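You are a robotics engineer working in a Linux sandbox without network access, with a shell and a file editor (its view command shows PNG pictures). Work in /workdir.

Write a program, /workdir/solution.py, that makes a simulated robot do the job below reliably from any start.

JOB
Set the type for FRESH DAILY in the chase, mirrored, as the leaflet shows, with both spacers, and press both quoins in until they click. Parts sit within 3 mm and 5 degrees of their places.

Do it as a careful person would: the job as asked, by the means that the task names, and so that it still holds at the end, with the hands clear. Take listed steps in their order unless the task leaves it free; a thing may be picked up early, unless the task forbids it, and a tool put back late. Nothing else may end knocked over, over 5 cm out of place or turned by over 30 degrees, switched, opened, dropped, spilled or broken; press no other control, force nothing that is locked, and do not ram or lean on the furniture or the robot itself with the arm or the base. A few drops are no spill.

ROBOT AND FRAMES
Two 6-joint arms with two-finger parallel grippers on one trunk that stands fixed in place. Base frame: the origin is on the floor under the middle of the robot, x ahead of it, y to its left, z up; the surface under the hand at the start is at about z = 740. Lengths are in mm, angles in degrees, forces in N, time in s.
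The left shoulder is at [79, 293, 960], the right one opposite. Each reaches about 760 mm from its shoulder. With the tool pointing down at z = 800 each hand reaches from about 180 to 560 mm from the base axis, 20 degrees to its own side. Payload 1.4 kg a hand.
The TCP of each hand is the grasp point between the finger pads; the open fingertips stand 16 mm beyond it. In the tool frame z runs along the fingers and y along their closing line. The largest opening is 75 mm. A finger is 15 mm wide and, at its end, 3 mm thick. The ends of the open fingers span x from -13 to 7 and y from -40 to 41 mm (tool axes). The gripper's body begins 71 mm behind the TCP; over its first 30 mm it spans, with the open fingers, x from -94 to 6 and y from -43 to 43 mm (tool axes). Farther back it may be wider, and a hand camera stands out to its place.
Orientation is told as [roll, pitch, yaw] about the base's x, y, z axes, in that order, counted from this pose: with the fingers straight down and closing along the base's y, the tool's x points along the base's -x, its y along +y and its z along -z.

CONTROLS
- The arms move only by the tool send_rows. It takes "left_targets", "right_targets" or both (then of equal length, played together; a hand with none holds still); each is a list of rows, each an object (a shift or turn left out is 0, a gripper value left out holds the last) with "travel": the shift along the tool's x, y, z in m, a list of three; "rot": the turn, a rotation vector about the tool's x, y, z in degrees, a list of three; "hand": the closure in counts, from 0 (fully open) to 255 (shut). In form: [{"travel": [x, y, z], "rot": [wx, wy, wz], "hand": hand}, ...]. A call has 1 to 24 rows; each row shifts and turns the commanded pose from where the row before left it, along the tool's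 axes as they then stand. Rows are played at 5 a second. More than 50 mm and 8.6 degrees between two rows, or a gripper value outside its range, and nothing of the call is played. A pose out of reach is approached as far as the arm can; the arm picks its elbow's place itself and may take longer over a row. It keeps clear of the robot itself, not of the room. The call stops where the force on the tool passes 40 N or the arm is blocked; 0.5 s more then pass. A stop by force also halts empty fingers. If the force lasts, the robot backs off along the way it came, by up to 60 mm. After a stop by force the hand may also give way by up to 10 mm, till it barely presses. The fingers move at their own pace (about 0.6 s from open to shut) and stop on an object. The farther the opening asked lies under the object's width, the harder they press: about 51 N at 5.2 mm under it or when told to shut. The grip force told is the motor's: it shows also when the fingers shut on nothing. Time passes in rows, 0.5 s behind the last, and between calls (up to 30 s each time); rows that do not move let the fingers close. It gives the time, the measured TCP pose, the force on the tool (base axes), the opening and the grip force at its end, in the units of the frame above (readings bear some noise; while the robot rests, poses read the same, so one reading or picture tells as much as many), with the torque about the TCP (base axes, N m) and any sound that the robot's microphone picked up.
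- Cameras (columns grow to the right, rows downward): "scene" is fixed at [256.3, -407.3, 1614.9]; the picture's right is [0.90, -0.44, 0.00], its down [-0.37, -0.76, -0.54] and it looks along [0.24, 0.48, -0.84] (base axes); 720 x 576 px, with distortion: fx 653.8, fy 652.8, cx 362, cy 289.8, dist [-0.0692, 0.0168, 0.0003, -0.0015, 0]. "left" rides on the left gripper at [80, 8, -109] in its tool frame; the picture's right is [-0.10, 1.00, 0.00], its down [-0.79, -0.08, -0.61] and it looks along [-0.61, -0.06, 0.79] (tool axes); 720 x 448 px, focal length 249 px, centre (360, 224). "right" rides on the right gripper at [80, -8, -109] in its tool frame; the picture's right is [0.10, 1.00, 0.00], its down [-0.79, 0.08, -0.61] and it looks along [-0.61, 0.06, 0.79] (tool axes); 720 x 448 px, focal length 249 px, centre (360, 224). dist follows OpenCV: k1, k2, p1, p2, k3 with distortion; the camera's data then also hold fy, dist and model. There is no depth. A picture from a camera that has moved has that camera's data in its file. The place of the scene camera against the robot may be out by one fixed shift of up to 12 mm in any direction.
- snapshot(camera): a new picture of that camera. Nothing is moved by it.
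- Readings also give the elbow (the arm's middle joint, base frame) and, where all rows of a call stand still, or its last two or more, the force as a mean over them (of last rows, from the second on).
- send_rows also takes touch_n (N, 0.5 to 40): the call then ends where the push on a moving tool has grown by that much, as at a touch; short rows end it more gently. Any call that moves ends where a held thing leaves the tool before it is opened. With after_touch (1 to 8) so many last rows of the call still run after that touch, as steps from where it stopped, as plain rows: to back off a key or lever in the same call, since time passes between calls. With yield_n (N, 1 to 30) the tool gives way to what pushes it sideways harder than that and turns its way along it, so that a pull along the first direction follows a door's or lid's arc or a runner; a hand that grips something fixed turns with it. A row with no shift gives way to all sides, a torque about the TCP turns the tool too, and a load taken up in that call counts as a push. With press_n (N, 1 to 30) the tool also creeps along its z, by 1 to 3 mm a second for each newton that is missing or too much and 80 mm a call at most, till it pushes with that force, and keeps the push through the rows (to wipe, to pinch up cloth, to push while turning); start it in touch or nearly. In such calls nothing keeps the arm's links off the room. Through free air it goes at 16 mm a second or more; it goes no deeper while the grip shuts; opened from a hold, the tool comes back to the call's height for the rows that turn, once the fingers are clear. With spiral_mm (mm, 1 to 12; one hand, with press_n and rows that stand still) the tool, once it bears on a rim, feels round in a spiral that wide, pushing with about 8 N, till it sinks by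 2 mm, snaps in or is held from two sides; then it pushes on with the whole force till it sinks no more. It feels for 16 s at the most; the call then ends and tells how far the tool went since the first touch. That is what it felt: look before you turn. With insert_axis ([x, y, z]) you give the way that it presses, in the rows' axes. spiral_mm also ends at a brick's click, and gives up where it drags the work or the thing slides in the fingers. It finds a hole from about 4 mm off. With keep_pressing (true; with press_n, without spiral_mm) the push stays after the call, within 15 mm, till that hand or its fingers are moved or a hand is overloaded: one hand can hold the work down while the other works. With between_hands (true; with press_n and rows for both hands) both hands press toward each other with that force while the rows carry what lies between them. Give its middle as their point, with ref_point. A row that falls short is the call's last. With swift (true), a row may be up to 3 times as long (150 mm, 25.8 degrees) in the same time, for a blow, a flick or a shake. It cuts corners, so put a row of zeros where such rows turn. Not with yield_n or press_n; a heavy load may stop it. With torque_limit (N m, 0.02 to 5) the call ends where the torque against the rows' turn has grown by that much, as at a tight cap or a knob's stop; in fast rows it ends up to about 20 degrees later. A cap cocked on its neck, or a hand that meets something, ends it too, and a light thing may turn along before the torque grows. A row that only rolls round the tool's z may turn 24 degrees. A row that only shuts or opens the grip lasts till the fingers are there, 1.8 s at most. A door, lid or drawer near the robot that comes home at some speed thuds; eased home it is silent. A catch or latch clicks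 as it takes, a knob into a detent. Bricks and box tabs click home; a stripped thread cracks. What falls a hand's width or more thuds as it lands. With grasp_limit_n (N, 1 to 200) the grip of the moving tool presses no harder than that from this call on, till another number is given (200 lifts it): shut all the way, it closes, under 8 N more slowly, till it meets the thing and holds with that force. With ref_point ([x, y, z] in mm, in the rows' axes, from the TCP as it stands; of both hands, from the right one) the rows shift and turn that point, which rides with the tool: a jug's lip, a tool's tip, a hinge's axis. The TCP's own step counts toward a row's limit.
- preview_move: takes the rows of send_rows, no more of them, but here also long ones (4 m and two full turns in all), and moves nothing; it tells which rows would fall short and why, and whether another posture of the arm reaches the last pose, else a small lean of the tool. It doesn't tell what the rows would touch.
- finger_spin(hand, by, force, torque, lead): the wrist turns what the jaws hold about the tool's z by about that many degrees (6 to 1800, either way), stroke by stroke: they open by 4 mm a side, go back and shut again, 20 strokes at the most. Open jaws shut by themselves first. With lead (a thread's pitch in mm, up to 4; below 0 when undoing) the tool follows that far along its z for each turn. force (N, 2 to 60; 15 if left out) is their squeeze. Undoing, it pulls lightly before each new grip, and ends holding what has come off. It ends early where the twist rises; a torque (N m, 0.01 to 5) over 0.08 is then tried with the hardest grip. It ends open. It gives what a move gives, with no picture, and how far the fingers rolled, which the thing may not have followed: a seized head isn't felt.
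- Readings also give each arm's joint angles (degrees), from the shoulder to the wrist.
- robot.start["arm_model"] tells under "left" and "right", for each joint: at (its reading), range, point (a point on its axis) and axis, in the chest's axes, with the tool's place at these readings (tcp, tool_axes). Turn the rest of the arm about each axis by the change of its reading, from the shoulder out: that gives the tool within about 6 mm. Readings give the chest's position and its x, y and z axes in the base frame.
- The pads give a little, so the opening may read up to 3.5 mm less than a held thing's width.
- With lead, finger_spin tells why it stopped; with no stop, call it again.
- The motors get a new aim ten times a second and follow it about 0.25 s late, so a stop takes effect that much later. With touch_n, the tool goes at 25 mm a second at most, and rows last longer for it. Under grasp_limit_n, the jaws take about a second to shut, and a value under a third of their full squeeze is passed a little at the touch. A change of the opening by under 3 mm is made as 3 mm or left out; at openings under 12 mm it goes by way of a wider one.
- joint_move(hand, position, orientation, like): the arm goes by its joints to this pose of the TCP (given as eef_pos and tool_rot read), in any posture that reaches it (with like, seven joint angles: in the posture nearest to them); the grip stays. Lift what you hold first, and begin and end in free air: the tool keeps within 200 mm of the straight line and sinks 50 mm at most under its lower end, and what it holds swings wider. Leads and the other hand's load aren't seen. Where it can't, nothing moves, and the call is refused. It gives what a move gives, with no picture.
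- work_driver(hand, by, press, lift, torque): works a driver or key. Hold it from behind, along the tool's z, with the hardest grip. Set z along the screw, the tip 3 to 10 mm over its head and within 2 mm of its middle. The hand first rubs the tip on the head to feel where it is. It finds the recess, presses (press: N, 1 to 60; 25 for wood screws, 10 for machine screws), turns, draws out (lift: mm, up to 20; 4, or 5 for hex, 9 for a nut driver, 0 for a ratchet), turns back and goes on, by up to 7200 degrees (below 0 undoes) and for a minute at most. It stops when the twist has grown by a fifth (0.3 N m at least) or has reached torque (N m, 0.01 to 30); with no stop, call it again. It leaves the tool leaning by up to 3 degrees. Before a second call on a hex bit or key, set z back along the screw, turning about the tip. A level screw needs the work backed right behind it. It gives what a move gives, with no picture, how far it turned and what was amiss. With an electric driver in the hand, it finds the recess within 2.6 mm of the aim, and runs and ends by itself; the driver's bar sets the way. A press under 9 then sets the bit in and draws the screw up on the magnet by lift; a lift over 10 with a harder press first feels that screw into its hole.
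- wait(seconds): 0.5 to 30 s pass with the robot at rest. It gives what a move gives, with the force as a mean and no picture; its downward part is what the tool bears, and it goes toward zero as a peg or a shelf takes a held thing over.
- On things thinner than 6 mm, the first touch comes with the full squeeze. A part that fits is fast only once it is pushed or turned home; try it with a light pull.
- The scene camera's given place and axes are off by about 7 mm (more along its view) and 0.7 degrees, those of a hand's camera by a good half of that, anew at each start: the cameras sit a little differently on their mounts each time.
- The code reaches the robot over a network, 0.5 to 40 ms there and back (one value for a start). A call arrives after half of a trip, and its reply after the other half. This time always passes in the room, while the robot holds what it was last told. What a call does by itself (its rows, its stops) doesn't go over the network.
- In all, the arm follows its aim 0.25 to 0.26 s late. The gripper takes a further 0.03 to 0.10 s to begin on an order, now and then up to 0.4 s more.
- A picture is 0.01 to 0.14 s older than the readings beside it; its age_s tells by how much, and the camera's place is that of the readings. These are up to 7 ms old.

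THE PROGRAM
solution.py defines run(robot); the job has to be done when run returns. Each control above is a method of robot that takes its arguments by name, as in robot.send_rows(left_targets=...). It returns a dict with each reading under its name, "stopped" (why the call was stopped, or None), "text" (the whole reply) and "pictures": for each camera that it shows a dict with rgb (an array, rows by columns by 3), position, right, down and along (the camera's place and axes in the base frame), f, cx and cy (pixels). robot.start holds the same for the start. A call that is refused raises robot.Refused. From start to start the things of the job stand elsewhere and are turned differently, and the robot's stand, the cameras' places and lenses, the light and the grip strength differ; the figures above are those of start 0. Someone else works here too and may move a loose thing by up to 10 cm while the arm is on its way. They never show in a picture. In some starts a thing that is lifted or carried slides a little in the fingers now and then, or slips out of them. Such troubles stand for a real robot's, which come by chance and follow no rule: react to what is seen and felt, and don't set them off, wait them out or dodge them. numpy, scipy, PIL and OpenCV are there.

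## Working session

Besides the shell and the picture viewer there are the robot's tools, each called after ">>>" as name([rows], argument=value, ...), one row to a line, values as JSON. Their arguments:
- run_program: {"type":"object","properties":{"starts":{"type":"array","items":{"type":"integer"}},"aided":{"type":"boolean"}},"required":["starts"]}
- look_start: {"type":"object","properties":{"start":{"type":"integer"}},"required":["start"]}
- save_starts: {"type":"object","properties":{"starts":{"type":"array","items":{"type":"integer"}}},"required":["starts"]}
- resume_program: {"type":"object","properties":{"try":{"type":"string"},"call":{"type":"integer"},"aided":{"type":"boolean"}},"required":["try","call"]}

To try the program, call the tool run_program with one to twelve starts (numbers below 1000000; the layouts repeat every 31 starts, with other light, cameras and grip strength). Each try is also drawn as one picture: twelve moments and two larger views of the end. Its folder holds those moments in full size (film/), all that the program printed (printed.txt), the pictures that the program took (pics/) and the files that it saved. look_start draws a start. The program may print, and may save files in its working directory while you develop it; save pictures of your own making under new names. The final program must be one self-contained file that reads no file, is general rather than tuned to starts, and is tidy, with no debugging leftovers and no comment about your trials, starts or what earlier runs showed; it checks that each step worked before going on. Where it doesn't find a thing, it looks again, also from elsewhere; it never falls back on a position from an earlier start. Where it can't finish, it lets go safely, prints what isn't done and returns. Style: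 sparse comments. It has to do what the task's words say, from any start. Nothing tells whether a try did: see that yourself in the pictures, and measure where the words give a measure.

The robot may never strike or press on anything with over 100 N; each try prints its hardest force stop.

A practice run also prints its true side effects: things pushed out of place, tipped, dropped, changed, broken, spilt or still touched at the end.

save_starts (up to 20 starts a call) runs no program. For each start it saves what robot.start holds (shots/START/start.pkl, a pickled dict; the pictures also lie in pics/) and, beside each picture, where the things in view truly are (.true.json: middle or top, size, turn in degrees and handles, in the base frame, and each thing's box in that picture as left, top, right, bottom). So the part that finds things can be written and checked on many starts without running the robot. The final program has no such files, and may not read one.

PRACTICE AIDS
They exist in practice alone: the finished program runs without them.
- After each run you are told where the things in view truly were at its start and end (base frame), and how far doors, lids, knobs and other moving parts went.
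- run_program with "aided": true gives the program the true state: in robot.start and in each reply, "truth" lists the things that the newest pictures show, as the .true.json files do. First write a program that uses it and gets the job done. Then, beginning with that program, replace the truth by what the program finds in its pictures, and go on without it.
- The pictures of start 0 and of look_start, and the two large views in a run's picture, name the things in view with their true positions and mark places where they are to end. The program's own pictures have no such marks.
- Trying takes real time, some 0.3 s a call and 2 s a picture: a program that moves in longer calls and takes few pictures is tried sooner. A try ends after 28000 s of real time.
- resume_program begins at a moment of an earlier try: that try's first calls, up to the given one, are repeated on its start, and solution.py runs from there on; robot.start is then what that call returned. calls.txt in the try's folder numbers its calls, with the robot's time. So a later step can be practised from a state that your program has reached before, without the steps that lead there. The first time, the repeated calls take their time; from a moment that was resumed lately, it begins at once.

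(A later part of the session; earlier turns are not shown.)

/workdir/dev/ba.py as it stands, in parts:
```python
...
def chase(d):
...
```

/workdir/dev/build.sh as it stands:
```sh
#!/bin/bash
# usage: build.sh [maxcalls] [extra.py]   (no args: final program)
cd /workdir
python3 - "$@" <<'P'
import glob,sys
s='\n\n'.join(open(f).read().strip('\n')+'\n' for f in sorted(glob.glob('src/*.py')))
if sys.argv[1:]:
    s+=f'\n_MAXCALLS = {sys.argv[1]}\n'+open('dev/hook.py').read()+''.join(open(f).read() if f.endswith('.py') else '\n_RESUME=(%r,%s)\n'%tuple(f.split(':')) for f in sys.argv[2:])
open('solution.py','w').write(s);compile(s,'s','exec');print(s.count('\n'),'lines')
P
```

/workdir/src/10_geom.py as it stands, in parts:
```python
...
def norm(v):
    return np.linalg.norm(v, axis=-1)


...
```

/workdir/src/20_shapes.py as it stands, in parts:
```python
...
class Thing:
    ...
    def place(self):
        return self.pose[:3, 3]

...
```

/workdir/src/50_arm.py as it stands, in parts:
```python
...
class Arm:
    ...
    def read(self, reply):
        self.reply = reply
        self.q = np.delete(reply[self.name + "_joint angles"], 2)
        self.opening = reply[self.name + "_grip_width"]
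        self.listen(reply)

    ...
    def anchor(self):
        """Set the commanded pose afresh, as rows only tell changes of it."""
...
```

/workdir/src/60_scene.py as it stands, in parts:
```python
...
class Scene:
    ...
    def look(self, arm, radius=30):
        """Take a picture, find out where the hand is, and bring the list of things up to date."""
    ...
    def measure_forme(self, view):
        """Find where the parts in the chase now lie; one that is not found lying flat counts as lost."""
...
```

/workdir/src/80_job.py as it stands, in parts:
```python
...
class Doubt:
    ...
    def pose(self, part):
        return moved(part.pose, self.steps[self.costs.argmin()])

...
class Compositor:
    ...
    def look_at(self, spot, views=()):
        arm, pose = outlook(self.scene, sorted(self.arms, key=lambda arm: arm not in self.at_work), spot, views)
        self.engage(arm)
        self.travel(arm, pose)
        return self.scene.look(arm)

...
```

```bash
cd /workdir && cat src/60_scene.py; cat dev/hook.py; cat dev/x_land.py; ls runs/038_start221 runs/037_start221
```

```text
# ---------------------------------------------------------------- what is known of the table

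LEAFLET_LEAN = 28.0
HEMMED_IN_BY = {"short spacer": 2, "long spacer": 8}  # with more parts than this in the chase, a spacer cannot get out


def mismatch(thing, pose):
    """Distance and angle between a thing and a pose, whichever way round it fits best."""
    steps = np.array([between(thing.pose @ S, pose) for S in thing.shape.symmetries])
    return norm(steps[0, :3]), norm(steps[:, 3:]).min()


def sole(part):
    """Points round the bottom of a part."""
    rest = rest_of(part.pose)
    a, b, c = abs(rest[:3, :3]) @ part.shape.half
    ring = np.array([(a, b, -c), (-a, b, -c), (-a, -b, -c), (a, -b, -c)])
    return carry(part.pose @ inv(rest), np.linspace(ring, np.roll(ring, 1, 0), 10, endpoint=False).reshape(-1, 3))


def heel(kind, pose):
    """The height of the highest point of a part's bottom."""
    return sole(Thing(kind, pose))[:, 2].max()


def settled(part, floor):
    """The pose in which a part comes to lie flat."""
    R = levelled(part.pose)[:3, :3]
    return frame(R, (*sole(part).mean(0)[:2], floor + abs(R[2]) @ part.shape.half))


def perches(kind, pose, swings):
    """The poses of a part that has one end on the bed and the other, swung by these angles, on the rim."""
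    half = SHAPES[kind].half
    for end, swing in itertools.product((0, 180), swings):
        foot = turn("z", end + 90 * half.argmax()) @ shift(half.max(), 0, -half[2])
        yield pose @ foot @ turn("z", swing) @ turn("y", np.degrees((RIM - BED) / (2 * half.max() - 3))) @ inv(foot)


def agreement(things):
    return (sum(t.seen * t.support for t in things) + 2) / (sum(t.seen for t in things) + 4)


class Scene:
    def __init__(self):
        self.chase = None
        self.loose, self.placed, self.lost, self.walls = [], [], [], []
        self.bare = np.zeros(CELLS.shape[:2], bool)

    @property
    def forme(self):
        return [self.chase, *self.placed] if self.chase else []

    @property
    def things(self):
        return self.forme + self.loose

    def in_view(self, view, share=0.7):
        return [t for t in self.loose if view.sharpness(t.place) > 0.35 and view.sees(t.corners()).mean() >= share]

    def align(self, view, groups, radius):
        """Roughly lay the groups of things over the picture by moving the view."""
        matches = [(*best_shift(view, group, self.things, radius), 1 + 2 * (self.chase in group)) for group in groups]
        matches = [match for match in matches if match[2] > 0.15]
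        if not matches:
            return
        shifts, points, scores, weights = map(np.array, zip(*matches))
        targets, prior = view.project(points) + shifts, view.pose
        info = stiffness([radius / 4] * 3 + [radius / 16] * 3)
        for scale in np.geomspace(radius, 4, 8):
            miss, *nudged = view.project(points + 0.01 * np.eye(4, 3, -1)[:, None]) - targets
            slope = np.moveaxis(nudged - miss, 0, -1) * -100
            A = np.concatenate([slope, np.radians(np.cross((points - view.place)[:, None], slope))], -1).reshape(-1, 6)
            weight = np.repeat(scores * weights / (1 + (norm(miss) / scale) ** 2) ** 2, 2)
            gradient = A.T @ (weight * miss.ravel()) + info @ between(prior, view.pose)
            view.pose = moved(view.pose, -np.linalg.solve(A.T @ (weight[:, None] * A) + info, gradient))

    def fit(self, view, play):
        """Fit the view, and the loose things within their play; tells how well the picture bears that out."""
        loose = self.in_view(view)
        before = [t.pose for t in loose]
        for thing in loose:
            thing.info = stiffness([play, play, 0.01, 0.01, 0.01, 3])
        view.info = stiffness([5, 5, 5, 2, 2, 2])
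        adjust([view], loose + self.forme, self.loose)
        for thing, pose in zip(loose, before):
            if thing.support < 0.35:
                thing.pose = pose
        return agreement(loose + self.forme)

    def guesses(self, view, radius):
        """Sets the view to one likely pose after another."""
        prior, forme = view.pose, [self.forme] * bool(self.chase)
        loose = [[t] for t in sorted(self.in_view(view), key=lambda t: -view.sharpness(t.place))]
        for groups, rise in ((loose + forme, 0), (forme, 0), (loose[:3], 0), ([], 0), (forme or loose, 7), (forme or loose, -7)):
            view.pose = shift(z=rise) @ prior
            self.align(view, groups, radius)
            yield view.pose

    def register(self, view, radius):
        before, trials = [t.pose for t in self.loose], []
        for _ in self.guesses(view, radius):
            trials.append((self.fit(view, 2), view.pose))
            for thing, pose in zip(self.loose, before):
                thing.pose = pose
            if trials[-1][0] > 0.68:
                break
        view.pose = max(trials, key=lambda trial: trial[0])[1]
        self.fit(view, 2)

    def look(self, arm, radius=30):
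        """Take a picture, find out where the hand is, and bring the list of things up to date."""
        view = arm.picture()
        self.register(view, radius)
        if not any(t.support > 0.4 for t in self.in_view(view) + self.forme):
            view.pose = arm.pose @ arm.mount
            self.merge(view)
            self.fit(view, 30)
        if not self.chase:
            self.note_chase(view)
        self.merge(view)
        self.fit(view, 2)
        arm.locate(view, learn=sum(t.seen * (t.support > 0.4) for t in self.in_view(view) + self.forme) > 100)
        for spacer in (t for t in self.in_view(view, 0.4) if "spacer" in t.kind and t.support > 0.4):
            if view.sharpness(spacer.place) > 0.6 and not (self.chase and self.on_chase(spacer)):
                find_ends(view, spacer, self.things)
        for quoin in (t for t in self.in_view(view, 1) if t.kind == "quoin" and t.support > 0.4):
            quoin.boss += boss_evidence(view, quoin, RESTS[0], self.things) - boss_evidence(view, quoin, RESTS[3], self.things)
            if quoin.boss < 0:
                quoin.pose, quoin.boss = quoin.pose @ shift(z=-BOSS) @ turn("x", 180), -quoin.boss
        near = norm(CELLS - view.place) < 2.6 * (view.place[2] - TABLE)
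        self.bare |= near & view.sees(CELLS) & (view.shows(CELLS, BARE) > 0.5)
        return view

    def overlap(self, part):
        """How far a part cuts into the others beyond what measuring explains. The long spacer gives way to all."""
        others = [t for t in self.forme if t is not part and t.kind != "long spacer"]
        return max(0, -1 - clearance(sole(part) + 5 * UP, others))

    def refit(self, view, part, before):
        """Search round about for a part in the chase that may have been pushed."""
        home, offsets, fits = self.chase.pose @ part.slot.pose, (0, -6, 6, -12, 12), []
        if part.kind == "long spacer":
            guesses = [home @ shift(x) @ turn("z", 0.8 * yaw) for x in offsets for yaw in offsets]
        else:
            guesses = [home @ shift(x, y) for x in offsets[:3] for y in offsets if part.kind != "short spacer"]
        for part.pose, part.info in [(before, None), (home, None), *((pose, LEVEL) for pose in (part.pose, *guesses))]:
            adjust([view], [part], [t for t in self.things if t is not part], (1.5,) if part.info is None else (8, 4, 2.5, 1.5))
            surprise = 0.1 * ramp(max(mismatch(part, before)), 1, 4) + 0.12 * self.overlap(part)
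            fits.append((agreement([part]) - surprise, part.pose, part.support, part.seen))
        _, part.pose, part.support, part.seen = max(fits, key=lambda fit: fit[0])

    def measure_forme(self, view):
        """Find where the parts in the chase now lie; one that is not found lying flat counts as lost."""
        before = {part: part.pose for part in self.placed}
        for part in self.placed:
            part.info = stiffness([1.5, 1.5, 0.02, 0.02, 0.02, 2])
        view.info = stiffness([2, 2, 2, 1, 1, 1])
        adjust([view], self.forme, self.loose)
        for part in sorted(self.placed, key=lambda t: t.kind == "long spacer"):
            if part.seen > 12 and part.support < 0.5 or self.overlap(part):
                self.refit(view, part, before[part])
            hemmed_in = len(self.placed) > HEMMED_IN_BY.get(part.kind, np.inf)
            if part.seen > 25 and part.support < 0.3 and not hemmed_in:
                self.placed.remove(part)
                self.lost.append(part)

    def relief(self, things):
        """The height of whatever lies on the table, by the millimetre; very high where there is no table."""
        heights = np.full(int(CELL) * np.array(CELLS.shape[1::-1]), TABLE + 300, np.float32)
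        table = CELLS[cv2.morphologyEx(np.uint8(self.bare), cv2.MORPH_OPEN, np.ones((3, 3))) > 0]
        bed = carry(self.chase.pose, CORNERS * (*CHASE_IN, BED))
        for points in [table, self.chase.corners(), bed] + [t.corners() for t in things + self.walls if t is not self.chase]:
            paint(heights, points[:, :2] - CELLS[0, 0, :2], points[:, 2].max())
        return cv2.erode(heights, np.ones((5, 5)))

    def on_chase(self, thing):
        return (abs(carry(inv(self.chase.pose), sole(thing))[:, :2]) < np.add(CHASE_IN, 8)).all(1).any()

    def behind_chase(self, places):
        """Which places a hand can only reach across the top of the type."""
        offset = places - self.chase.place
        return (offset[..., 0] > CHASE_OUT[0]) & (abs(offset[..., 1]) < CHASE_OUT[1] + 40)

    def note_chase(self, view):
        chase = find_chase(view)
        if chase:
            yaw = (heading(chase.pose[:3, 0]) + 90) % 180 - 90
            place = view.ground(view.project(chase.place), TABLE)
            self.chase = Thing("chase", shift(*place) @ turn("z", yaw))
            self.chase.info = LEVEL
            self.fit(view, 5)

    def merge(self, view):
        """Add the parts that are new or are read better now, and strike out those that have gone."""
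        whole, found = self.in_view(view, 1), find_parts(view, self.forme)
        twinned = [t for t in self.in_view(view) if any(new.kind == t.kind for new in found)]
        gone = [t for t in self.loose if t in whole + twinned and t.support < 0.25 and t.seen > 15]
        for new in found:
            if self.chase and (abs(carry(inv(self.chase.pose), new.place)[0, :2]) < CHASE_OUT).all():
                continue  # a patch of the bright bed can look like a quoin
            ray = unit(new.place - view.place)
            apart = {t: norm((np.eye(3) - 0.8 * (t.kind == new.kind) * np.outer(ray, ray)) @ (t.place - new.place)) for t in self.loose}
            old = min(apart, key=apart.get, default=None)
            if old and apart[old] < 15:
                same = old.kind == new.kind and (mismatch(old, new.pose)[1] < 15 or old.kind == "quoin"
                                                 and mismatch(old, new.pose @ turn("x", 180))[1] < 15)
                tipped = not old.flat or old.kind in (*TYPE_CASE, "short spacer") and old.pose[2, 2] < 0.5
                better = new.clarity * new.score ** 3 > old.clarity * old.score ** 3 and not tipped
                if same and better:
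                    old.clarity, old.score = new.clarity, new.score
                if same and not tipped and old in whole and new.support > old.support + 0.25:
                    old.pose = shift(*(new.place - old.place)[:2]) @ old.pose
                if old not in gone and (same or not better):
                    continue
                self.loose.remove(old)
            self.loose.append(new)
        self.lost += gone
        spacers = [t.kind for t in self.placed if "spacer" in t.kind]
        self.loose = [t for t in self.loose if t not in gone and t.kind not in spacers]

    def track(self, arm):
        """Take a picture after a small move and find out where the hand is."""
        view, trials = arm.picture(), []
        setting = arm.held and norm(self.chase.place - arm.held.place) < 130
        things = self.forme + ([] if setting else self.in_view(view, 0.25))
        for _ in itertools.chain([view.pose], self.guesses(view, 24)):
            view.info = stiffness([2.5, 2.5, 2.5, 0.6, 0.6, 0.6])
            adjust([view], things, self.loose, (7, 4, 2.5, 1.5))
            trials.append((agreement(things), view.pose))
            if trials[-1][0] > 0.6:
                break
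        else:
            view.pose = max(trials, key=lambda trial: trial[0])[1]
            adjust([view], things, self.loose, (2.5, 1.5))
        if agreement(things) > 0.35:
            arm.locate(view)
        elif arm.held and not setting:
            view.pose = arm.pose @ arm.mount
        else:
            raise Mishap("the picture does not show what it should")
        return view

    def note_leaflet(self):
        """Put a leaning wall where the bare table ends behind the chase."""
        bare = cv2.morphologyEx(np.uint8(self.bare), cv2.MORPH_OPEN, np.ones((3, 3))) > 0
        ends = CELLS[len(bare) - 1 - bare[::-1].argmax(0), np.arange(bare.shape[1])][bare.any(0)]
        guesses = self.chase.pose @ shift(np.arange(90, 230, 4)[:, None]) @ turn("z", np.arange(-24, 25, 2))
        local = carry(inv(guesses.reshape(-1, 4, 4)), ends)
        close = ramp(abs(local[..., 0]), 14, 4) * (abs(local[..., 1]) < 300)
        best = close.sum(1).argmax()
        span = local[best, close[best] > 0, 1]
        if len(span) > 8:
            middle, half = span.max() - 215, np.array([40, 245, 170])
            pose = guesses.reshape(-1, 4, 4)[best] @ shift(y=middle) @ turn("y", LEAFLET_LEAN) @ shift(half[0], 0, half[2])
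            self.walls = [Thing("leaflet", pose, bar_shape(half, BRIGHT))]

    def free_spots(self, part, anchors):
        """For each anchor, a place near it with room for the part and the fingers."""
        things = [t for t in self.things if t is not part] + self.walls
        table = self.bare | (clearance(CELLS[:, :, None] + 3 * UP, self.things + [part]) < 20)
        table = cv2.morphologyEx(np.uint8(table), cv2.MORPH_CLOSE, np.ones((3, 3)))
        free = np.pad(table & (clearance(CELLS[:, :, None] + 3 * UP, things) > 3), 1)
        room = cv2.distanceTransform(free, cv2.DIST_L2, 5)[1:-1, 1:-1] * CELL - 5 - norm(part.shape.half[:2])
        room[self.behind_chase(CELLS)] = 0
        merit = np.where(room > 5, 6 * np.minimum(room, 35), -np.inf)
        best = {np.argmax(merit - norm(CELLS[..., :2] - anchor[:2])) for anchor in anchors}
        return [CELLS.reshape(-1, 3)[i] for i in sorted(best) if room.flat[i] > 5]


# ---- development hooks
import pickle, time, traceback
np.set_printoptions(suppress=True, precision=1, linewidth=220)
_T = open('trace.txt', 'w', buffering=1); _V = []; _J = []; _N = [0]; _C = []
def _p(*a, **k): print(*a, file=_T, **k)
def _wrap(cls, name, before=None, after=None):
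    f = getattr(cls, name)
    def g(*a, **k):
        s = before(*a, **k) if before else None
        try: r = f(*a, **k)
        except Mishap as e:
            if not hasattr(e, 'seen'): e.seen = 1; _p('  MISHAP in', name, e)
            raise
        try:
            if after: after(r, s, *a, **k)
        except Exception as e: _p('HOOK', name, e)
        return r
    setattr(cls, name, g)
def _rel(sc, t):
    T = inv(sc.chase.pose) @ t.pose; T = min((T @ S for S in t.shape.symmetries), key=lambda M: -np.trace(M))
    d = between(np.eye(4), T); d[2] -= BED + t.shape.half[2]; return d
def _rec(tag):
    def f(view, s, sc, arm, *a):
        _V.append(dict(n=_N[0], tag=tag, arm=arm.name, pose=view.pose, q=arm.q, mount=arm.mount, opening=arm.opening, hand=view.riders[0].pose, balance=arm.balance,
                       things=[(t.kind, t.pose, t.support, t.seen) for t in sc.things], nforme=len(sc.forme), held=arm.held and (arm.held.kind, arm.held.pose), truth=_N[1:]))
        if tag == 'look': _p(f'  #{_N[0]} look {arm.name} t={arm.reply["clock"]:.0f} corr', between(s, arm.pose), ' '.join(f'{t.kind[0]}{t.support*10:.0f}' for t in sc.in_view(view) + sc.forme[:1]), 'n', len(sc.loose))
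        else: _p(f'    #{_N[0]} corr', between(s, arm.pose), f'ch{sc.chase.support:.2f}/{sc.chase.seen:.0f}', end='' if arm.held else '\n')
    return f
_wrap(Scene, 'look', lambda sc, arm, *a: arm.pose, _rec('look'))
_wrap(Scene, 'track', lambda sc, arm: arm.pose, _rec('track'))
def _grip(r, s, c, arm, *a):
    _V[-1]['held'] = (arm.held.kind, arm.held.pose); d = between(s, arm.grip)
    _p(f' grip{arm.held.support:.2f}', d[[0, 2, 4]], 'at', _rel(c.scene, arm.held), 'F', np.array(arm.reply[arm.name + '_force']).round())
_wrap(Compositor, 'check_grip', lambda c, arm, *a: arm.grip, _grip)
_wrap(Compositor, 'steer', None, lambda r, s, c, arm, target, *a, **k: _p(f'   steer miss {r:.1f}', between(arm.held.pose if arm.held else arm.pose @ TIP, target)))
_wrap(Arm, 'jog', lambda arm, *a, **k: arm.q, lambda r, s, arm, change: _p('      jog', change, arm.q - s))
_wrap(Arm, 'play', lambda arm, *a, **k: arm.q, lambda r, s, arm, cmds, **k: _J.append((_N[0], arm.name, s, np.array(cmds), arm.q, arm.neutral.copy(), arm.friction.copy(), np.r_[arm.reply[arm.name + '_force'], arm.reply[arm.name + '_moment']])))
_wrap(Arm, 'push', None, lambda r, s, arm, f, *a: _p('   PUSH', f, 'read', _J[-2][-1][:3], 'moved', between(forward(arm.side, _J[-2][2]), forward(arm.side, _J[-2][4]))))
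_wrap(Doubt, 'blocked', None, lambda r, s, d, *a: _p('   BLOCKED', d.steps[d.costs.argmin()], round(d.costs.min())))
_wrap(Scene, 'measure_forme', None, lambda r, s, sc, *a: _p('SET', ' '.join(f'{t.kind[0]}{_rel(sc, t)[[0, 1, 5]]}{t.support*10:.0f}' for t in sc.placed)))
def _desc(t, pick):
    a, b = pick @ t.grasp, t.put @ t.grasp; f = lambda T: round(np.degrees(np.arctan2(-T[2, 0], -T[2, 2]))); l = lambda T: round(np.degrees(np.arccos(min(1, abs(T[2, :3]).max()))))
    return f"{t.arm.name} w{t.width} tilt {f(a)}/{l(pick)}>{f(b)}/{l(t.put)} from {pick[:3, 3]} to {t.put[:3, 3]}"
_wrap(Planner, 'route', None, lambda r, s, p: _p('PLAN', p.part.kind, ' ; '.join(map(_desc, r, [p.part.pose] + [levelled(t.put) for t in r]))))
_wrap(Planner, 'aside', None, lambda r, s, p: _p('PLAN ASIDE', p.part.kind, ' ; '.join(map(_desc, r, [p.part.pose] + [levelled(t.put) for t in r]))))
_wrap(Compositor, '__init__', None, lambda r, s, c, *a: _C.append(c))
class _P(pickle.Pickler):
    def persistent_id(s, o):
        if isinstance(o, _Robot): return 'robot'
        if isinstance(o, Shape):
            for k, v in SHAPES.items():
                if v is o: return 'S' + k
        if isinstance(o, type) and globals().get(o.__name__) is o: return 'C' + o.__name__
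class _U(pickle.Unpickler):
    def persistent_load(s, i): return s.robot if i == 'robot' else SHAPES[i[1:]] if i[0] == 'S' else globals()[i[1:]]
def _save(c, *a): _p(f'STATE {_N[0]}'); _P(open(f'state{_N[0]}.pkl', 'wb')).dump(c)
_wrap(Compositor, 'step', _save)
_wrap(Compositor, 'seek', lambda c, kind, last=None: _p('SEEK', kind, last and last.place))
_wrap(Scene, 'refit', lambda sc, v, t, b: (t.support, _rel(sc, t)), lambda r, s, sc, v, t, b: _p(f'  REFIT {t.kind} {s[0]:.2f}/{t.seen:.0f}', s[1][[0, 1, 5]], _rel(sc, t)[[0, 1, 5]]))
_wrap(Compositor, 'check_seat', None, lambda r, s, c, t, v: _p('SEEK-SEAT', t.kind[0], t.flat))
_ff = find_fallen
def find_fallen(*a):
    for v in a[1]: v.__dict__.pop('materials', None)
    _P(open(f'fallen{_N[0]}.pkl', 'wb')).dump((a, _N[1:])); r = _ff(*a)
    _p('FALLEN', _N[0], r and (r.kind, r.place, r.pose[2, :3], round(r.support, 2), round(r.seen))); return r
_RESUME = None
class _Stop(Exception): pass
class _Robot:
    def __init__(s, r): s.r = r; s.start = r.start; s.Refused = r.Refused
    def __getattr__(s, name):
        def f(**k):
            if _N[0] >= _MAXCALLS: raise _Stop()
            _N[0] += 1; r = getattr(s.r, name)(**k)
            if 'truth' in r: _N[1:] = [r['truth']]
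            if r['stopped'] or any(w in r['text'] for w in ('click', 'thud', 'sound', 'heard', 'out of reach')): _p('  TEXT', _N[0], r['stopped'], [l for l in r['text'].split('\n') if not l.startswith(('left_', 'right_', 'chest', 'clock'))])
            return r
        return f
_run = run
def run(robot):
    try:
        if _RESUME:
            u = _U(open('/workdir/runs/%s/state%d.pkl' % _RESUME, 'rb')); u.robot = _Robot(robot); c = u.load(); _N[0] = _RESUME[1]; _C.append(c); c.work()
        else: _run(_Robot(robot))
    except _Stop: print('stopped by limit')
    except Exception: e = "\n".join(l for l in traceback.format_exc().split("\n") if "^^" not in l and "~~" not in l); _p(e[-900:]); print(e[-200:])
    finally:
        pickle.dump(dict(V=_V, J=_J), open('log.pkl', 'wb')); print('cpu', round(time.process_time()))

def _work(c):
    arm = c.arms[0] if c.arms[0].name == 'left' else c.arms[1]
    for a in c.arms: a.read(a.robot.start)
    arm.command = arm.q + arm.neutral; c.watch(arm)
    quoin, goal = arm.held, c.home(c.slots[-2])
    error = goal[:3, 3] - quoin.place; way = arm.descent(quoin.pose)[0]
    aim = frame(goal[:3, :3], quoin.place + (*error[:2], 0) - 3.5 * way)
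    try:
        if _MODE == 'go': arm.go(aim @ inv(quoin.pose) @ arm.pose, 6)
        else: arm.trim(quoin.pose, aim, slanted([0.8, 1.5, 2, 3, 3, 2], way))
        c.watch(arm)
    except Mishap as e: print(e)
    for n,name,s,cmds,q,neu,fr,F in _J: print(n,'cmd',cmds[-1]-s,'got',q-s,F[:3])
    print(between(goal, quoin.pose))
Compositor.work = _work
_MODE = 'trim'
runs/037_start221:
calls.txt
film
film.png
pics
printed.txt
solution.py

runs/038_start221:
calls.txt
film
film.png
log.pkl
pics
printed.txt
solution.py
state120.pkl
state140.pkl
state175.pkl
state2.pkl
state211.pkl
state22.pkl
state250.pkl
state282.pkl
state320.pkl
state337.pkl
state376.pkl
state415.pkl
state454.pkl
state491.pkl
state508.pkl
state552.pkl
state582.pkl
state635.pkl
state656.pkl
state691.pkl
state720.pkl
state755.pkl
state81.pkl
trace.txt
```

```bash
cd /workdir && cat src/50_arm.py; sed -n 348,362p runs/037_start221/calls.txt | cut -c1-150; sed -n 452,460p runs/037_start221/calls.txt | cut -c1-150; grep -n "STATE\|PLAN\|^SET" runs/038_start221/trace.txt | sed -n 15,36p | cut -c1-260
```

```text
# ---------------------------------------------------------------- arms

class Mishap(Exception):
    """A step went wrong in a way that calls for a fresh look."""


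# By joint, in degrees: the lead that overcomes friction, its growth with reach, and what a kick needs on top.
FRICTION = np.array([0.46, 0.95, 1.1, 1.25, 1.15, 0.95])
FRICTION_BY_REACH = np.array([-0.29, 1.18, 0, 0, 0, 0])
KICK = np.array([0.55, 0.8, 0.2, 0.25, 0.35, 0.3])
KICK_GAIN = np.array([0.45, 0.52, 0.45, 0.35, 0.37, 0.39])
LEAST_SCATTER = np.array([0.15, 0.1, 0.25, 0.08, 0.05, 0.05])
MOST_SCATTER = np.array([0.22, 0.28, 0.35, 0.22, 0.12, 0.15])
JOINT_STIFFNESS = np.array([80, 80, 80, 10, 10, 10]) * 1000 * np.radians(1) ** 2  # N mm a square degree
JOINT_SETS = np.array(list(itertools.product((0, 1), repeat=6)))[1:]
ROW_SHIFT, ROW_TURN, ROWS = 48.0, 8.4, 24


class Arm:
    """One soft arm: offsets its joints' friction and learns from pictures where its hand truly is."""

    def __init__(self, robot, name):
        self.robot, self.name, self.side = robot, name, SIDE[name]
        self.neutral, self.friction, self.urge = np.array([0, -0.1, -0.15, 0, -0.1, 0]), FRICTION.copy(), np.zeros(6)
        self.errors, self.doubt = np.zeros(9), np.diag([2.0] * 6 + [8.0] * 3) ** 2
        self.residue = np.eye(4)
        self.held = self.grip = None
        self.clicks = 0
        self.read(robot.start)
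        picture = robot.start["pictures"][name]
        self.balance = colour_balance(picture["rgb"])
        view, hand = View(picture), Thing("hand", self.pose, hand_shape(self.opening))
        view.info = stiffness([2.2, 2.2, 5, 0.22, 0.22, 0.22], view.pose[:3, :3])
        adjust([view], [hand], reaches=(14, 10, 6, 4, 2.5, 1.5))
        self.mount = inv(hand.pose) @ view.pose
        self.anchor()

    def read(self, reply):
        self.reply = reply
        self.q = np.delete(reply[self.name + "_joint angles"], 2)
        self.opening = reply[self.name + "_grip_width"]
        self.listen(reply)

    def listen(self, reply):
        """Count the quoins that are heard to click home, less those that are heard to spring out."""
        sounds = " ".join(re.findall("heard:(.*)", reply["text"]))
        self.clicks += len(re.findall("snap|click", sounds)) - sounds.count("pop")

    def pose_at(self, q):
        return shift(*self.errors[6:]) @ forward(self.side, q + self.errors[:6]) @ self.residue

    @property
    def pose(self):
        return self.pose_at(self.q)

    def joints(self, pose):
        q, slack = inverse(self.side, shift(*-self.errors[6:]) @ pose @ inv(self.residue))
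        return q - self.errors[:6], slack

    def strain(self, poses):
        """A cost for poses near the limits of the arm, infinite beyond them."""
        q, slack = self.joints(poses)
        room = np.minimum(q - JOINT_RANGE[0], JOINT_RANGE[1] - q).min(-1)
        possible = (slack > 5) & (room > 5) & (self.side * poses[:, 1, 3] > -230)
        gap, near = np.full(len(poses), 99.0), possible & (poses[:, 0, 3] < 360)
        gap[near] = plate_gap(forward(self.side, q[near]))
        cost = 6 * ramp(slack, 45, 5) ** 2 + 14 * ramp(slack, 24, 5) + 3 * ramp(room, 20, 5) + 6 * ramp(gap, 30, 8) ** 2
        return np.where(possible & (gap > 8), cost + abs(q[:, 5]) / 150 + abs(q[:, 4] - 90) / 60, np.inf)

    def slopes(self, pivot):
        q = self.q + self.errors[:6]
        return jacobian(self.side, q, self.residue @ inv(self.pose) @ pivot)

    def descent(self, pivot):
        """The way that the shoulder alone takes a frame for each millimetre down, and the millimetres to a degree."""
        slope = self.slopes(pivot)[:3, 1]
        return slope / -slope[2], -slope[2]

    def picture(self):
        reply = self.robot.snapshot(camera=self.name)
        self.listen(reply)
        view = View(reply["pictures"][self.name], self.balance)
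        view.pose = self.pose @ self.mount
        view.riders = [Thing("hand", self.pose, hand_shape(self.opening))]
        if self.held:
            self.held.pose = self.pose @ self.grip
            view.riders.append(self.held)
        return view

    def locate(self, view, learn=False):
        """Take the hand's true pose from a view that has been fitted to the scene."""
        true = view.pose @ inv(self.mount)
        self.residue = np.eye(4)
        if learn:
            H = np.c_[self.slopes(self.pose), np.eye(6, 3)]
            gain = self.doubt @ H.T @ inv(H @ self.doubt @ H.T + np.diag([4, 4, 2, 1, 1, 1]) ** 2)
            self.errors = self.errors + gain @ between(self.pose, true)
            self.doubt += np.diag([0.1] * 6 + [0.5] * 3) ** 2 - gain @ H @ self.doubt
        self.residue = inv(self.pose) @ true

    def play(self, commands, **row):
        rows = []
        for command in commands:
            a, b = forward(self.side, self.command), forward(self.side, command)
            step = between(a, b)
            count = 1 + int(max(norm(step[:3]) / ROW_SHIFT, norm(step[3:]) / ROW_TURN))
            for i in range(count):
                axes = blend(a, b, i / count)[:3, :3] / count
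                rows.append(dict(row, travel=(step[:3] @ axes / 1000).tolist(), rot=(step[3:] @ axes).tolist()))
            self.command = command
        for i in range(0, len(rows), ROWS):
            self.read(self.robot.send_rows(**{self.name + "_targets": rows[i:i + ROWS]}))
            reason = self.reply["stopped"] or "out of reach" in self.reply["text"] and "a pose was out of reach"
            if reason:
                self.anchor()
                raise Mishap(reason)

    def anchor(self):
        """Set the commanded pose afresh, as rows only tell changes of it."""
        self.command = self.q + self.neutral
        pose = forward(self.side, self.command) @ DOWN
        angles = Rotation.from_matrix(pose[:3, :3]).as_euler("xyz", degrees=True)
        try:
            self.read(self.robot.joint_move(hand=self.name, position=pose[:3, 3].tolist(), orientation=angles.tolist()))
        except self.robot.Refused:
            self.command = self.q

    def lead(self, way):
        return self.neutral + np.sign(way) * (self.friction + FRICTION_BY_REACH * np.sin(np.radians(self.q[1])))

    def learn(self, way, shortfall):
        shortfall = np.clip(shortfall, -0.8, 0.8) * (way != 0)
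        self.neutral = np.clip(self.neutral + 0.2 * shortfall, -0.9, 0.9)
        self.friction = np.clip(self.friction + 0.06 * np.sign(way) * shortfall, 0.6 * FRICTION, 1.4 * FRICTION)

    def follow(self, path, learn=True):
        """Go through these joint angles, each joint's command leading it by its friction."""
        at, way, commands = self.q, np.zeros(6), []
        for q in np.clip(path, JOINT_RANGE[0] + 2, JOINT_RANGE[1] - 2):
            moves = abs(q - at) > 0.2
            way, at = np.where(moves, q - at, way), np.where(moves, q, at)
            commands.append(q + self.lead(way))
        self.urge = np.zeros(6)
        self.play([self.q + 0.7 * (commands[0] - path[0]), *commands, commands[-1]])
        self.learn(way * learn, path[-1] - self.q)

    def line(self, a, b, pace=35.0):
        step = between(a, b)
        count = 1 + int(max(norm(step[:3]) / pace, norm(step[3:]) / 7))
        return [self.joints(blend(a, b, (i + 1) / count))[0] for i in range(count)]

    def go(self, pose, pace=15.0):
        self.follow(self.line(self.pose, pose, pace))

    def jog(self, change):
        """Turn joints by a little; one that is to turn less than it would slip gets a short kick."""
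        start, way, small = self.q, np.sign(change), abs(change) < 0.5
        urge = np.maximum(way * self.urge, 0)
        rest = start + change + self.lead(way * ~small) + 0.6 * way * urge * ~small
        kick = start + self.lead(way) + way * (KICK + urge) + change / KICK_GAIN
        self.play([start + self.neutral, np.where(small, kick, rest), rest])
        stuck = way * (self.q - start) < 0.35 * abs(change)
        self.urge = way * np.where(stuck, np.minimum(urge + np.minimum(abs(change) + 0.1, 0.4), 2), 0.4 * urge)

    def push(self, force, way=np.zeros(3)):
        """Go on by the way and push with the fingertips, bearing down enough to keep them from rising; then ease off."""
        slopes = self.slopes(self.pose @ TIP)[:3]
        rise = slopes @ (slopes[2] / JOINT_STIFFNESS)
        force = force - max(0, rise @ force / rise[2]) * UP
        give = force @ slopes / JOINT_STIFFNESS + self.joints(shift(*way) @ self.pose)[0] - self.q
        start = self.q + self.lead(give * (abs(give) > 0.2))
        shares = np.linspace(0, 1, 3 + int(norm(force) / 3 + norm(way) / 5))
        try:
            self.play([start + share * give for share in (*shares, 1)])
        except Mishap as mishap:
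            if "blocked" not in str(mishap):
                raise
        self.play([self.q + self.neutral])

    def trim(self, pivot, target, weights):
        """Bring a frame that rides with the hand nearer to the target, by the joints that do it most surely."""
        slopes = (weights @ self.slopes(pivot)) * JOINT_SETS[:, None]
        error = weights @ between(pivot, target)
        normal = np.swapaxes(slopes, 1, 2) @ slopes
        changes = np.linalg.solve(normal + 0.05 * np.eye(6), (error @ slopes)[..., None])
        scatter = np.minimum(LEAST_SCATTER + 0.35 * abs(changes[..., 0]), MOST_SCATTER)
        costs = norm((slopes @ changes)[..., 0] - error) ** 2 + (np.einsum("sjj->sj", normal) * scatter ** 2).sum(1)
        self.jog(changes[costs.argmin(), :, 0])

    def set_opening(self, width):
        self.play([self.q + self.neutral])
        self.play([self.command], hand=int(round(255 * np.clip(1 - width / 75, 0, 1))))
348 358.8 s snapshot
349 359.5 s send_rows
350 360.4 s send_rows
351 362.6 s send_rows
352 363.3 s send_rows
353 364.2 s send_rows
354 364.2 s snapshot
355 369.4 s send_rows
356 370.1 s joint_move
357 374.5 s send_rows
358 375.2 s send_rows
359 376.3 s send_rows
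360 376.3 s snapshot
361 378.7 s send_rows
362 378.7 s snapshot
452 476.6 s send_rows
453 477.6 s send_rows
454 479.7 s send_rows
455 480.4 s send_rows
456 481.3 s send_rows
457 481.3 s snapshot
458 484.6 s joint_move
459 486.5 s send_rows
460 486.5 s snapshot
133:PLAN R left w36 tilt 27/0>27/0 from [557.1 168.9 753.8] to [519.4   4.6 761.8]
159:SET s[ -0.4 -53.4   0. ]5 l[-7.5 20.1 -7.1]9 F[ 27.9 -36.1  -0. ]8 R[ 28.3 -11.4  -0.2]8
160:STATE 211
161:PLAN E left w36 tilt 27/0>27/0 from [ 359.7 -203.9  753.8] to [519.9  29.9 761.8]
194:SET s[ -0.4 -53.4   0. ]4 l[-7.5 20.1 -6.9]9 F[ 28.2 -35.4  -0.4]7 R[ 28.1 -11.8  -0.2]7 E[27.2 13.6 -0.6]8
195:STATE 250
196:PLAN S left w36 tilt -10/0>-10/0 from [529.6 251.2 753.8] to [520.4  54.2 761.8]
218:SET s[ -0.5 -53.7   0.2]8 l[-7.6 19.2 -7. ]9 F[ 28.1 -35.6   0.1]9 R[ 28.2 -11.7   0.4]9 E[27.2 13.4 -0.2]9 S[28.1 37.3  0.3]9
219:STATE 282
220:PLAN H left w36 tilt 10/0>10/0 from [280.3 338.5 753.8] to [520.9  80.5 761.8]
249:SET s[  0.9 -53.2   0.2]5 l[-7.7 20.2 -7.2]9 F[ 28.  -36.    0.1]8 R[ 28.  -11.6   0.6]9 E[27.1 13.3 -0. ]9 S[28.  37.1  0.8]9 H[27.9 63.8  0.9]9
250:STATE 320
260:SET s[  0.5 -53.5   0.4]6 l[ 0.5 19.8  0.3]10 F[ 28.2 -35.8   0.2]6 R[ 27.9 -12.1   0.2]8 E[28.  13.7  0.1]6 S[27.7 37.2  0.9]8 H[27.9 63.8  0.9]0
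261:STATE 337
262:PLAN D left w27 tilt 10/0>10/0 from [574.1 316.5 753.8] to [463.7 -16.1 761.8]
292:SET s[ -0.6 -53.8   0.2]9 l[ 0.5 18.8  0.4]9 F[ 28.3 -35.8   0.7]7 R[ 27.8 -11.8   0.5]8 E[28.3 13.5  0.2]8 S[27.7 36.9  1. ]9 H[27.9 63.6  0.8]8 D[-27.1 -33.2  -0.5]8
293:STATE 376
294:PLAN A left w36 tilt 10/0>10/0 from [449.6 199.1 753.8] to [464.2  12.7 761.8]
324:SET s[ -1.3 -53.4   0.2]10 l[ 0.8 18.8  0.3]6 F[ 28.2 -36.1   0.1]7 R[ 28.  -11.8   0.5]9 E[28.2 13.3 -0.1]8 S[27.8 37.2  1.3]9 H[27.9 63.7  0.8]9 D[-27.1 -33.9   0.1]8 A[-27.5  -5.1  -0.6]8
325:STATE 415
326:PLAN I left w36 tilt 10/0>10/0 from [275.4  -8.9 753.8] to [464.7  35.5 763.8]
357:SET s[ -1.3 -53.4   0.2]5 l[ 0.8 19.3  0.6]8 F[ 28.  -36.   -0.1]8 R[ 28.  -12.1   0.3]8 E[28.1 13.4  0.1]8 S[27.8 37.2  1.8]9 H[27.9 63.6  0.9]9 D[-27.2 -33.7   0.7]8 A[-27.5  -5.3  -0.4]8 I[-27.8  17.4  -0.2]8
```

```bash
cd /workdir && cp runs/038_start221/state320.pkl runs/037_start221/state354.pkl && cp runs/038_start221/state320.pkl runs/037_start221/state457.pkl && cat > dev/x_re.py <<'E'

_work0 = Compositor.work
def _work(c):
    for a in c.arms:
        a.read(a.robot.start); a.anchor()
    arm = min(c.arms, key=lambda a: abs(a.pose[1, 3] - 100)); c.at_work = {arm}
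    view = c.scene.look(arm)
    if norm(arm.pose[:2, 3] - c.scene.chase.place[:2]) > 110: view = c.look_at(c.scene.chase.place)
    c.scene.measure_forme(view)
    _work0(c)
Compositor.work = _work
E
bash dev/build.sh 440 037_start221:354 dev/x_re.py
```

```text
2265 lines
```

>>> resume_program(try="037_start221", call=354, aided=true)

```text
start 221: the program ran to its end; ended at 449 s after 86 calls; force stops 0; side effects: type a is still touched; picture: runs/044_start221/film.png
truly, at the start (base frame, mm): letter f block middle [436.0, -143.0, 754.0], turned 110.0 degrees; letter r block middle [552.0, 176.0, 754.0], turned 39.0 degrees; letter e block middle [361.0, -201.0, 754.0], turned -38.0 degrees; letter s block middle [523.0, 258.0, 754.0], turned 107.0 degrees; letter h block middle [273.0, 339.0, 754.0], turned 110.0 degrees; letter d block middle [566.0, 324.0, 754.0], turned 177.0 degrees; letter a block middle [444.0, 204.0, 754.0], turned -116.0 degrees; letter i block middle [275.0, -7.0, 754.0], turned 111.0 degrees; letter l block middle [402.0, 357.0, 754.0], turned 72.0 degrees; letter y block middle [439.0, 264.0, 754.0], turned 66.0 degrees; long spacer middle [364.0, 33.0, 746.0], turned -90.0 degrees; short spacer middle [292.0, 144.0, 746.0], turned -39.0 degrees; spring quoin middle [563.0, -134.0, 749.0], turned -56.0 degrees; spring quoin middle [549.0, -222.0, 749.0], turned -131.0 degrees; letter t block middle [370.0, 257.0, 754.0], turned -96.0 degrees; letter p block middle [295.0, -148.0, 754.0], turned -90.0 degrees
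truly, at the end (base frame, mm): letter f block middle [518.0, -14.0, 762.0], turned -90.0 degrees; letter r block middle [518.0, 10.0, 762.0], turned -90.0 degrees; letter e block middle [518.0, 35.0, 762.0], turned -90.0 degrees; letter s block middle [518.0, 59.0, 762.0], turned -90.0 degrees; letter h block middle [518.0, 86.0, 762.0], turned 90.0 degrees; letter d block middle [462.0, -11.0, 762.0], turned -90.0 degrees; letter a block middle [444.0, 203.0, 754.0], turned -116.0 degrees; letter i block middle [275.0, -7.0, 754.0], turned 111.0 degrees; letter l block middle [402.0, 357.0, 754.0], turned 72.0 degrees; letter y block middle [439.0, 264.0, 754.0], turned 66.0 degrees; long spacer middle [491.0, 40.0, 754.0], turned -90.0 degrees; short spacer middle [491.0, -32.0, 754.0], turned -90.0 degrees; spring quoin middle [563.0, -134.0, 749.0], turned -56.0 degrees; spring quoin middle [549.0, -222.0, 749.0], turned -131.0 degrees; letter t block middle [370.0, 257.0, 754.0], turned -96.0 degrees; leaflet middle [729.0, 63.0, 873.0], turned -83.0 degrees
stopped by limit
cpu 8
```

```bash
cd /workdir && cut -c1-240 runs/044_start221/trace.txt | head -50
```

```text
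  #357 look left t=365 corr [-0.2 -0.5  0.8  0.1 -0.3 -0.2] I8 c9 n 9
  REFIT short spacer 0.34/44 [  1.1 -53.1  -0.1] [  0.9 -53.2   0.2]
  REFIT F 0.75/66 [ 28.4 -36.   -0.1] [ 28.4 -36.   -0.4]
  REFIT long spacer 0.10/61 [-8.  19.6 -6.7] [-16.9  20.3 -15.7]
SET s[  0.9 -53.2   0.2]3 l[-16.9  20.3 -15.7]9 F[ 28.4 -36.   -0.4]8 R[ 28.2 -11.7   0.4]9 E[27.8 13.5 -0.2]8 S[28.3 37.3  0.9]9 H[27.3 64.8  0.2]8
STATE 357
  #362 look left t=373 corr [-0.4  0.  -0.1  0.4  0.4  0. ] I9 q8 c7 n 9
    #364 corr [ 1.5  1.7  1.1 -0.1 -0.2  0.3] ch0.74/213
      jog [ 0.   0.3  0.   0.  -1.1  0. ] [-0.2 -0.1  0.   0.1 -1.1  0. ]
    #366 corr [-0.5 -1.  -0.7  0.2 -0.2 -0.1] ch0.76/211
   steer miss 0.7 [-1.3 -0.  -2.8  0.8 -0.3 -0.2]
    #368 corr [ 0.4  0.6  0.4 -0.2  0.1  0. ] ch0.78/184
      jog [ 0.   0.4  0.   0.  -0.7 -1.3] [-0.1  0.  -0.1  0.  -0.9 -1.2]
    #370 corr [-0.3  0.2 -0.3  0.2 -0.2  0.1] ch0.80/188
      jog [ 0.   0.4  0.   0.  -0.1  0. ] [-0.2  0.2  0.   0.   0.1  0.1]
    #372 corr [-1.4 -1.8 -0.5 -0.1  0.2 -0.3] ch0.81/187
   steer miss 0.7 [ 0.1  0.2 -1.2  0.7 -0.6  1. ]
   PUSH [ 2.4 -0.7 -0. ] read [-9.3  7.   1.8] moved [ 26.7 -11.9   0.   -0.8  -1.5  -0.5]
    #375 corr [ 0.5  0.2 -0.2 -0.1  0.   0.1] ch0.88/207
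  #380 look left t=389 corr [ 0.7  1.4 -0.2  0.1  0.1  0.1] I9 c8 n 9
  REFIT long spacer 0.05/37 [-16.2  21.  -16.7] [ 0.3 19.1  0.3]
SET s[ -0.8 -53.7   0.3]7 l[ 0.3 19.1  0.3]9 F[ 28.3 -36.1  -0. ]7 R[ 28.1 -12.    0.3]8 E[28.  13.2 -0.2]7 S[28.2 37.1  0.8]8 H[27.8 64.6  0.1]8
STATE 380
PLAN D left w27 tilt 10/0>10/0 from [574.1 316.5 753.8] to [463.7 -16.1 761.8]
  #383 look left t=394 corr [-0.5  2.   0.2 -0.1 -0.6  0.6] T8 L8 D7 c0 n 9
STATE 383
STATE 383
PLAN D left w27 tilt 10/0>10/0 from [551.8 371.8 753.8] to [463.7 -16.1 761.8]
  #386 look left t=398 corr [-1.2 -0.6 -0.5 -0.6 -0.3  0.3] L8 D8 c0 n 9
    #390 corr [ 0.9 -1.9  1.5  0.1 -0.2 -0.1] ch0.00/0
      jog [0.  0.2 0.  0.  0.8 0. ] [ 0.1 -0.1  0.   0.1  0.8  0.1]
    #392 corr [ 0.1  1.  -1.   0.1  0.   0. ] ch0.00/0
   steer miss 0.5 [-0.5  0.7 -2.2 -0.9  0.1  0.3]
    #394 corr [-0.3 -0.5  0.6  0.2  0.2 -0.1] ch0.00/0
      jog [ 0.   0.3  0.   0.   0.5 -0.9] [ 0.1  0.1  0.   0.1  0.6 -1.1]
    #396 corr [ 0.3  0.4 -0.8 -0.1 -0.   0.1] ch0.00/0
   steer miss 0.9 [-0.1  0.2 -1.  -0.6  0.   1.2]
  #401 look left t=414 corr [-0.8 -1.4 -0.2  0.1 -0.  -0.1] q6 q8 c9 n 8
 grip0.70 [0.2 0.3 0.3] at [-30.5 -35.3  44.8   0.2   0.4  -0.1] F [ 1. -0.  2.]
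    #403 corr [-0.9 -1.   0.1  0.2 -0.1  0. ] ch0.90/224 grip0.70 [0.1 0.  0.2] at [-33.1 -31.8  13.    0.6   0.8  -0.3] F [ 2. -0.  2.]
      jog [ 0.   0.  -1.   0.   0.5  0.1] [ 0.  -0.1 -0.1 -0.1  0.6  0. ]
    #405 corr [-0.5  0.2 -1.1  0.1  0.2 -0. ] ch0.88/226 grip0.70 [ 0.  -0.   0.1] at [-31.5 -30.8  13.1   1.    0.5  -0.2] F [-5.  3. -2.]
      jog [ 0.  -0.6  0.  -0.4  0.   0.2] [ 0.  -1.   0.1 -0.5  0.   0.3]
    #407 corr [ 0.4  0.2 -0.7  0.  -0.  -0.1] ch0.87/245 grip0.74 [ 0.  -0.  -0.1] at [-27.1 -33.7  20.4   0.1  -0.8  -0.1] F [10. -7. -2.]
   steer miss 0.7 [-0.5  1.1 -2.4 -0.1  0.8  0.1]
      jog [0.  0.3 0.  0.  0.9 2.2] [ 0.   0.1 -0.2  0.   1.   2.2]
    #409 corr [-0.7 -0.1  0.4 -0.   0.1 -0.1] ch0.88/248 grip0.72 [ 0.  -0.   0.2] at [-25.2 -33.3  20.8   0.5  -1.2   2.1] F [-10.   7.  -1.]
      jog [ 0.   0.3  0.   0.   0.  -0.2] [ 0.1  0.3 -0.8  0.4 -0.1 -0.3]
    #411 corr [ 0.6  1.2 -0.6  0.1 -0.1  0.3] ch0.88/249 grip0.72 [ 0.  -0.1 -0.1] at [-24.3 -33.6  21.2   0.4  -1.4   2. ] F [-10.   7.  -1.]
      jog [ 0.   0.4  0.   0.  -0.2 -1. ] [-0.1  0.  -0.2  0.1 -0.2 -1. ]
```

```bash
cd /workdir && cat > dev/x_re2.py <<'E'

_work0 = Compositor.work
def _work(c):
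    for a in c.arms:
        a.read(a.robot.start); a.anchor()
    arm = min(c.arms, key=lambda a: abs(a.pose[1, 3] - 100)); c.at_work = set(c.arms)
    c.scene.placed = [t for t in c.scene.placed if t.kind != 'long spacer']
    view = c.scene.look(arm)
    view = c.look_at(c.scene.chase.place)
    c.scene.measure_forme(view)
    _work0(c)
Compositor.work = _work
E
bash dev/build.sh 1700 037_start221:457 dev/x_re2.py
```

```text
2266 lines
```

>>> resume_program(try="037_start221", call=457, aided=true)

```text
start 221: the program ran to its end; ended at 1515 s after 938 calls; force stops 0; side effects: none; picture: runs/045_start221/film.png
truly, at the start (base frame, mm): letter f block middle [436.0, -143.0, 754.0], turned 110.0 degrees; letter r block middle [552.0, 176.0, 754.0], turned 39.0 degrees; letter e block middle [361.0, -201.0, 754.0], turned -38.0 degrees; letter s block middle [523.0, 258.0, 754.0], turned 107.0 degrees; letter h block middle [273.0, 339.0, 754.0], turned 110.0 degrees; letter d block middle [566.0, 324.0, 754.0], turned 177.0 degrees; letter a block middle [444.0, 204.0, 754.0], turned -116.0 degrees; letter i block middle [275.0, -7.0, 754.0], turned 111.0 degrees; letter l block middle [402.0, 357.0, 754.0], turned 72.0 degrees; letter y block middle [439.0, 264.0, 754.0], turned 66.0 degrees; long spacer middle [364.0, 33.0, 746.0], turned -90.0 degrees; short spacer middle [292.0, 144.0, 746.0], turned -39.0 degrees; spring quoin middle [563.0, -134.0, 749.0], turned -56.0 degrees; spring quoin middle [549.0, -222.0, 749.0], turned -131.0 degrees; letter t block middle [370.0, 257.0, 754.0], turned -96.0 degrees; letter p block middle [295.0, -148.0, 754.0], turned -90.0 degrees
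truly, at the end (base frame, mm): letter f block middle [518.0, -13.0, 762.0], turned -90.0 degrees; letter r block middle [518.0, 11.0, 762.0], turned -90.0 degrees; letter e block middle [518.0, 36.0, 762.0], turned -90.0 degrees; letter s block middle [518.0, 60.0, 762.0], turned 90.0 degrees; letter h block middle [518.0, 86.0, 762.0], turned 90.0 degrees; letter d block middle [462.0, -10.0, 762.0], turned -90.0 degrees; letter a block middle [463.0, 18.0, 762.0], turned -90.0 degrees; letter i block middle [464.0, 40.0, 762.0], turned 90.0 degrees; letter l block middle [464.0, 59.0, 762.0], turned -90.0 degrees; letter y block middle [463.0, 85.0, 762.0], turned -92.0 degrees; long spacer middle [491.0, 42.0, 754.0], turned -90.0 degrees; short spacer middle [490.0, -31.0, 754.0], turned -90.0 degrees; spring quoin middle [513.0, -48.0, 760.0], turned -90.0 degrees; spring quoin middle [467.0, -48.0, 760.0], turned -90.0 degrees; letter t block middle [370.0, 257.0, 754.0], turned -96.0 degrees; letter p block middle [295.0, -148.0, 754.0], turned -90.0 degrees
cpu 87
```

```bash
cd /workdir && grep "PLAN\|MISHAP\|SEEK\|TEXT" runs/045_start221/trace.txt | cut -c1-170
```

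```text
SEEK D [574.1 316.5 753.8]
PLAN ASIDE H left w36 tilt 20/0>20/0 from [520.2  80.  761.8] to [530.  180.  753.8]
PLAN ASIDE S left w36 tilt 27/0>27/0 from [520.5  53.1 761.8] to [490.   50.  753.8]
SEEK S [491.5  50.1 753.8]
PLAN ASIDE S left w36 tilt 10/0>10/0 from [492.   50.1 761.8] to [360.   40.  753.8]
PLAN ASIDE E left w36 tilt 27/0>27/0 from [519.5  28.4 761.8] to [490.   30.  753.8]
SEEK E [493.   29.1 753.8]
PLAN ASIDE E left w36 tilt 20/0>20/0 from [493.2  29.4 761.8] to [370.  -40.  753.8]
PLAN ASIDE R left w36 tilt 34/0>34/0 from [519.5   4.1 761.8] to [490.    0.  753.8]
SEEK R [492.5   1.1 753.8]
PLAN ASIDE R left w36 tilt 20/0>20/0 from [492.5   0.6 761.4] to [ 380.  -120.   753.8]
PLAN ASIDE F right w22 tilt 27/0>27/0 from [519.2 -19.7 761.8] to [ 460.  -140.   753.8]
PLAN long spacer left w18 tilt 10/0>10/0 from [331.2 141.5 746.4] to [492.4  35.7 754.4]
SEEK-SEAT l True
PLAN F right w22 tilt 20/0>20/0 from [ 459.7 -142.4  753.8] to [518.9 -19.7 761.8]
PLAN R left w36 tilt 27/0>27/0 from [ 380.6 -120.9  753.8] to [519.4   4.6 761.8]
PLAN E left w36 tilt 20/0>20/0 from [368.1 -40.1 753.8] to [519.9  29.9 761.8]
PLAN S left w36 tilt -10/0>-10/0 from [356.9  40.7 753.8] to [520.4  54.2 761.8]
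PLAN H left w36 tilt 10/0>10/0 from [531.9 179.2 753.8] to [520.9  80.5 761.8]
PLAN D left w27 tilt 10/0>10/0 from [551.8 372.5 753.8] to [463.7 -16.1 761.8]
PLAN A left w36 tilt 10/0>10/0 from [449.3 199.4 753.8] to [464.2  12.7 761.8]
PLAN I left w36 tilt 10/0>10/0 from [274.3 -10.1 753.8] to [464.7  35.5 761.8]
PLAN L left w36 tilt 10/0>10/0 from [409.5 354.1 753.8] to [465.1  54.3 761.8]
PLAN Y left w36 tilt 0/0>0/0 from [445.6 260.4 753.8] to [465.6  80.6 761.8]
PLAN quoin right w38 tilt 41/0>-37/12 from [ 560.5 -140.   749. ] to [ 370.  -210.   753.6] ; right w38 tilt -20/0>-20/0 from [ 370.  -210.   753.6] to [513.7 -54.4 760. 
PLAN quoin right w38 tilt -20/0>-20/0 from [ 372.  -211.4  752. ] to [513.7 -54.4 760. ]
  TEXT 1262 None ["right joints allow a turn about the tool's z of: [0.0, -230.0]", 'heard: snap']
PLAN quoin right w24 tilt 20/0>20/0 from [ 544.8 -228.1  749. ] to [ 550. -210.  749.] ; right w38 tilt 41/0>-37/12 from [ 550. -210.  749.] to [ 370.  -210.   753.6] ; r
PLAN quoin right w38 tilt 41/0>-37/12 from [ 549.9 -206.9  749. ] to [ 370.  -210.   753.6] ; right w18 tilt 10/0>10/0 from [ 370.  -210.   753.6] to [467.3 -53.5 760. ]
PLAN quoin right w18 tilt 10/0>10/0 from [ 372.2 -211.9  752. ] to [467.3 -53.5 760. ]
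  TEXT 1384 None ["right joints allow a turn about the tool's z of: [80.0, -150.0]", 'heard: snap']
```

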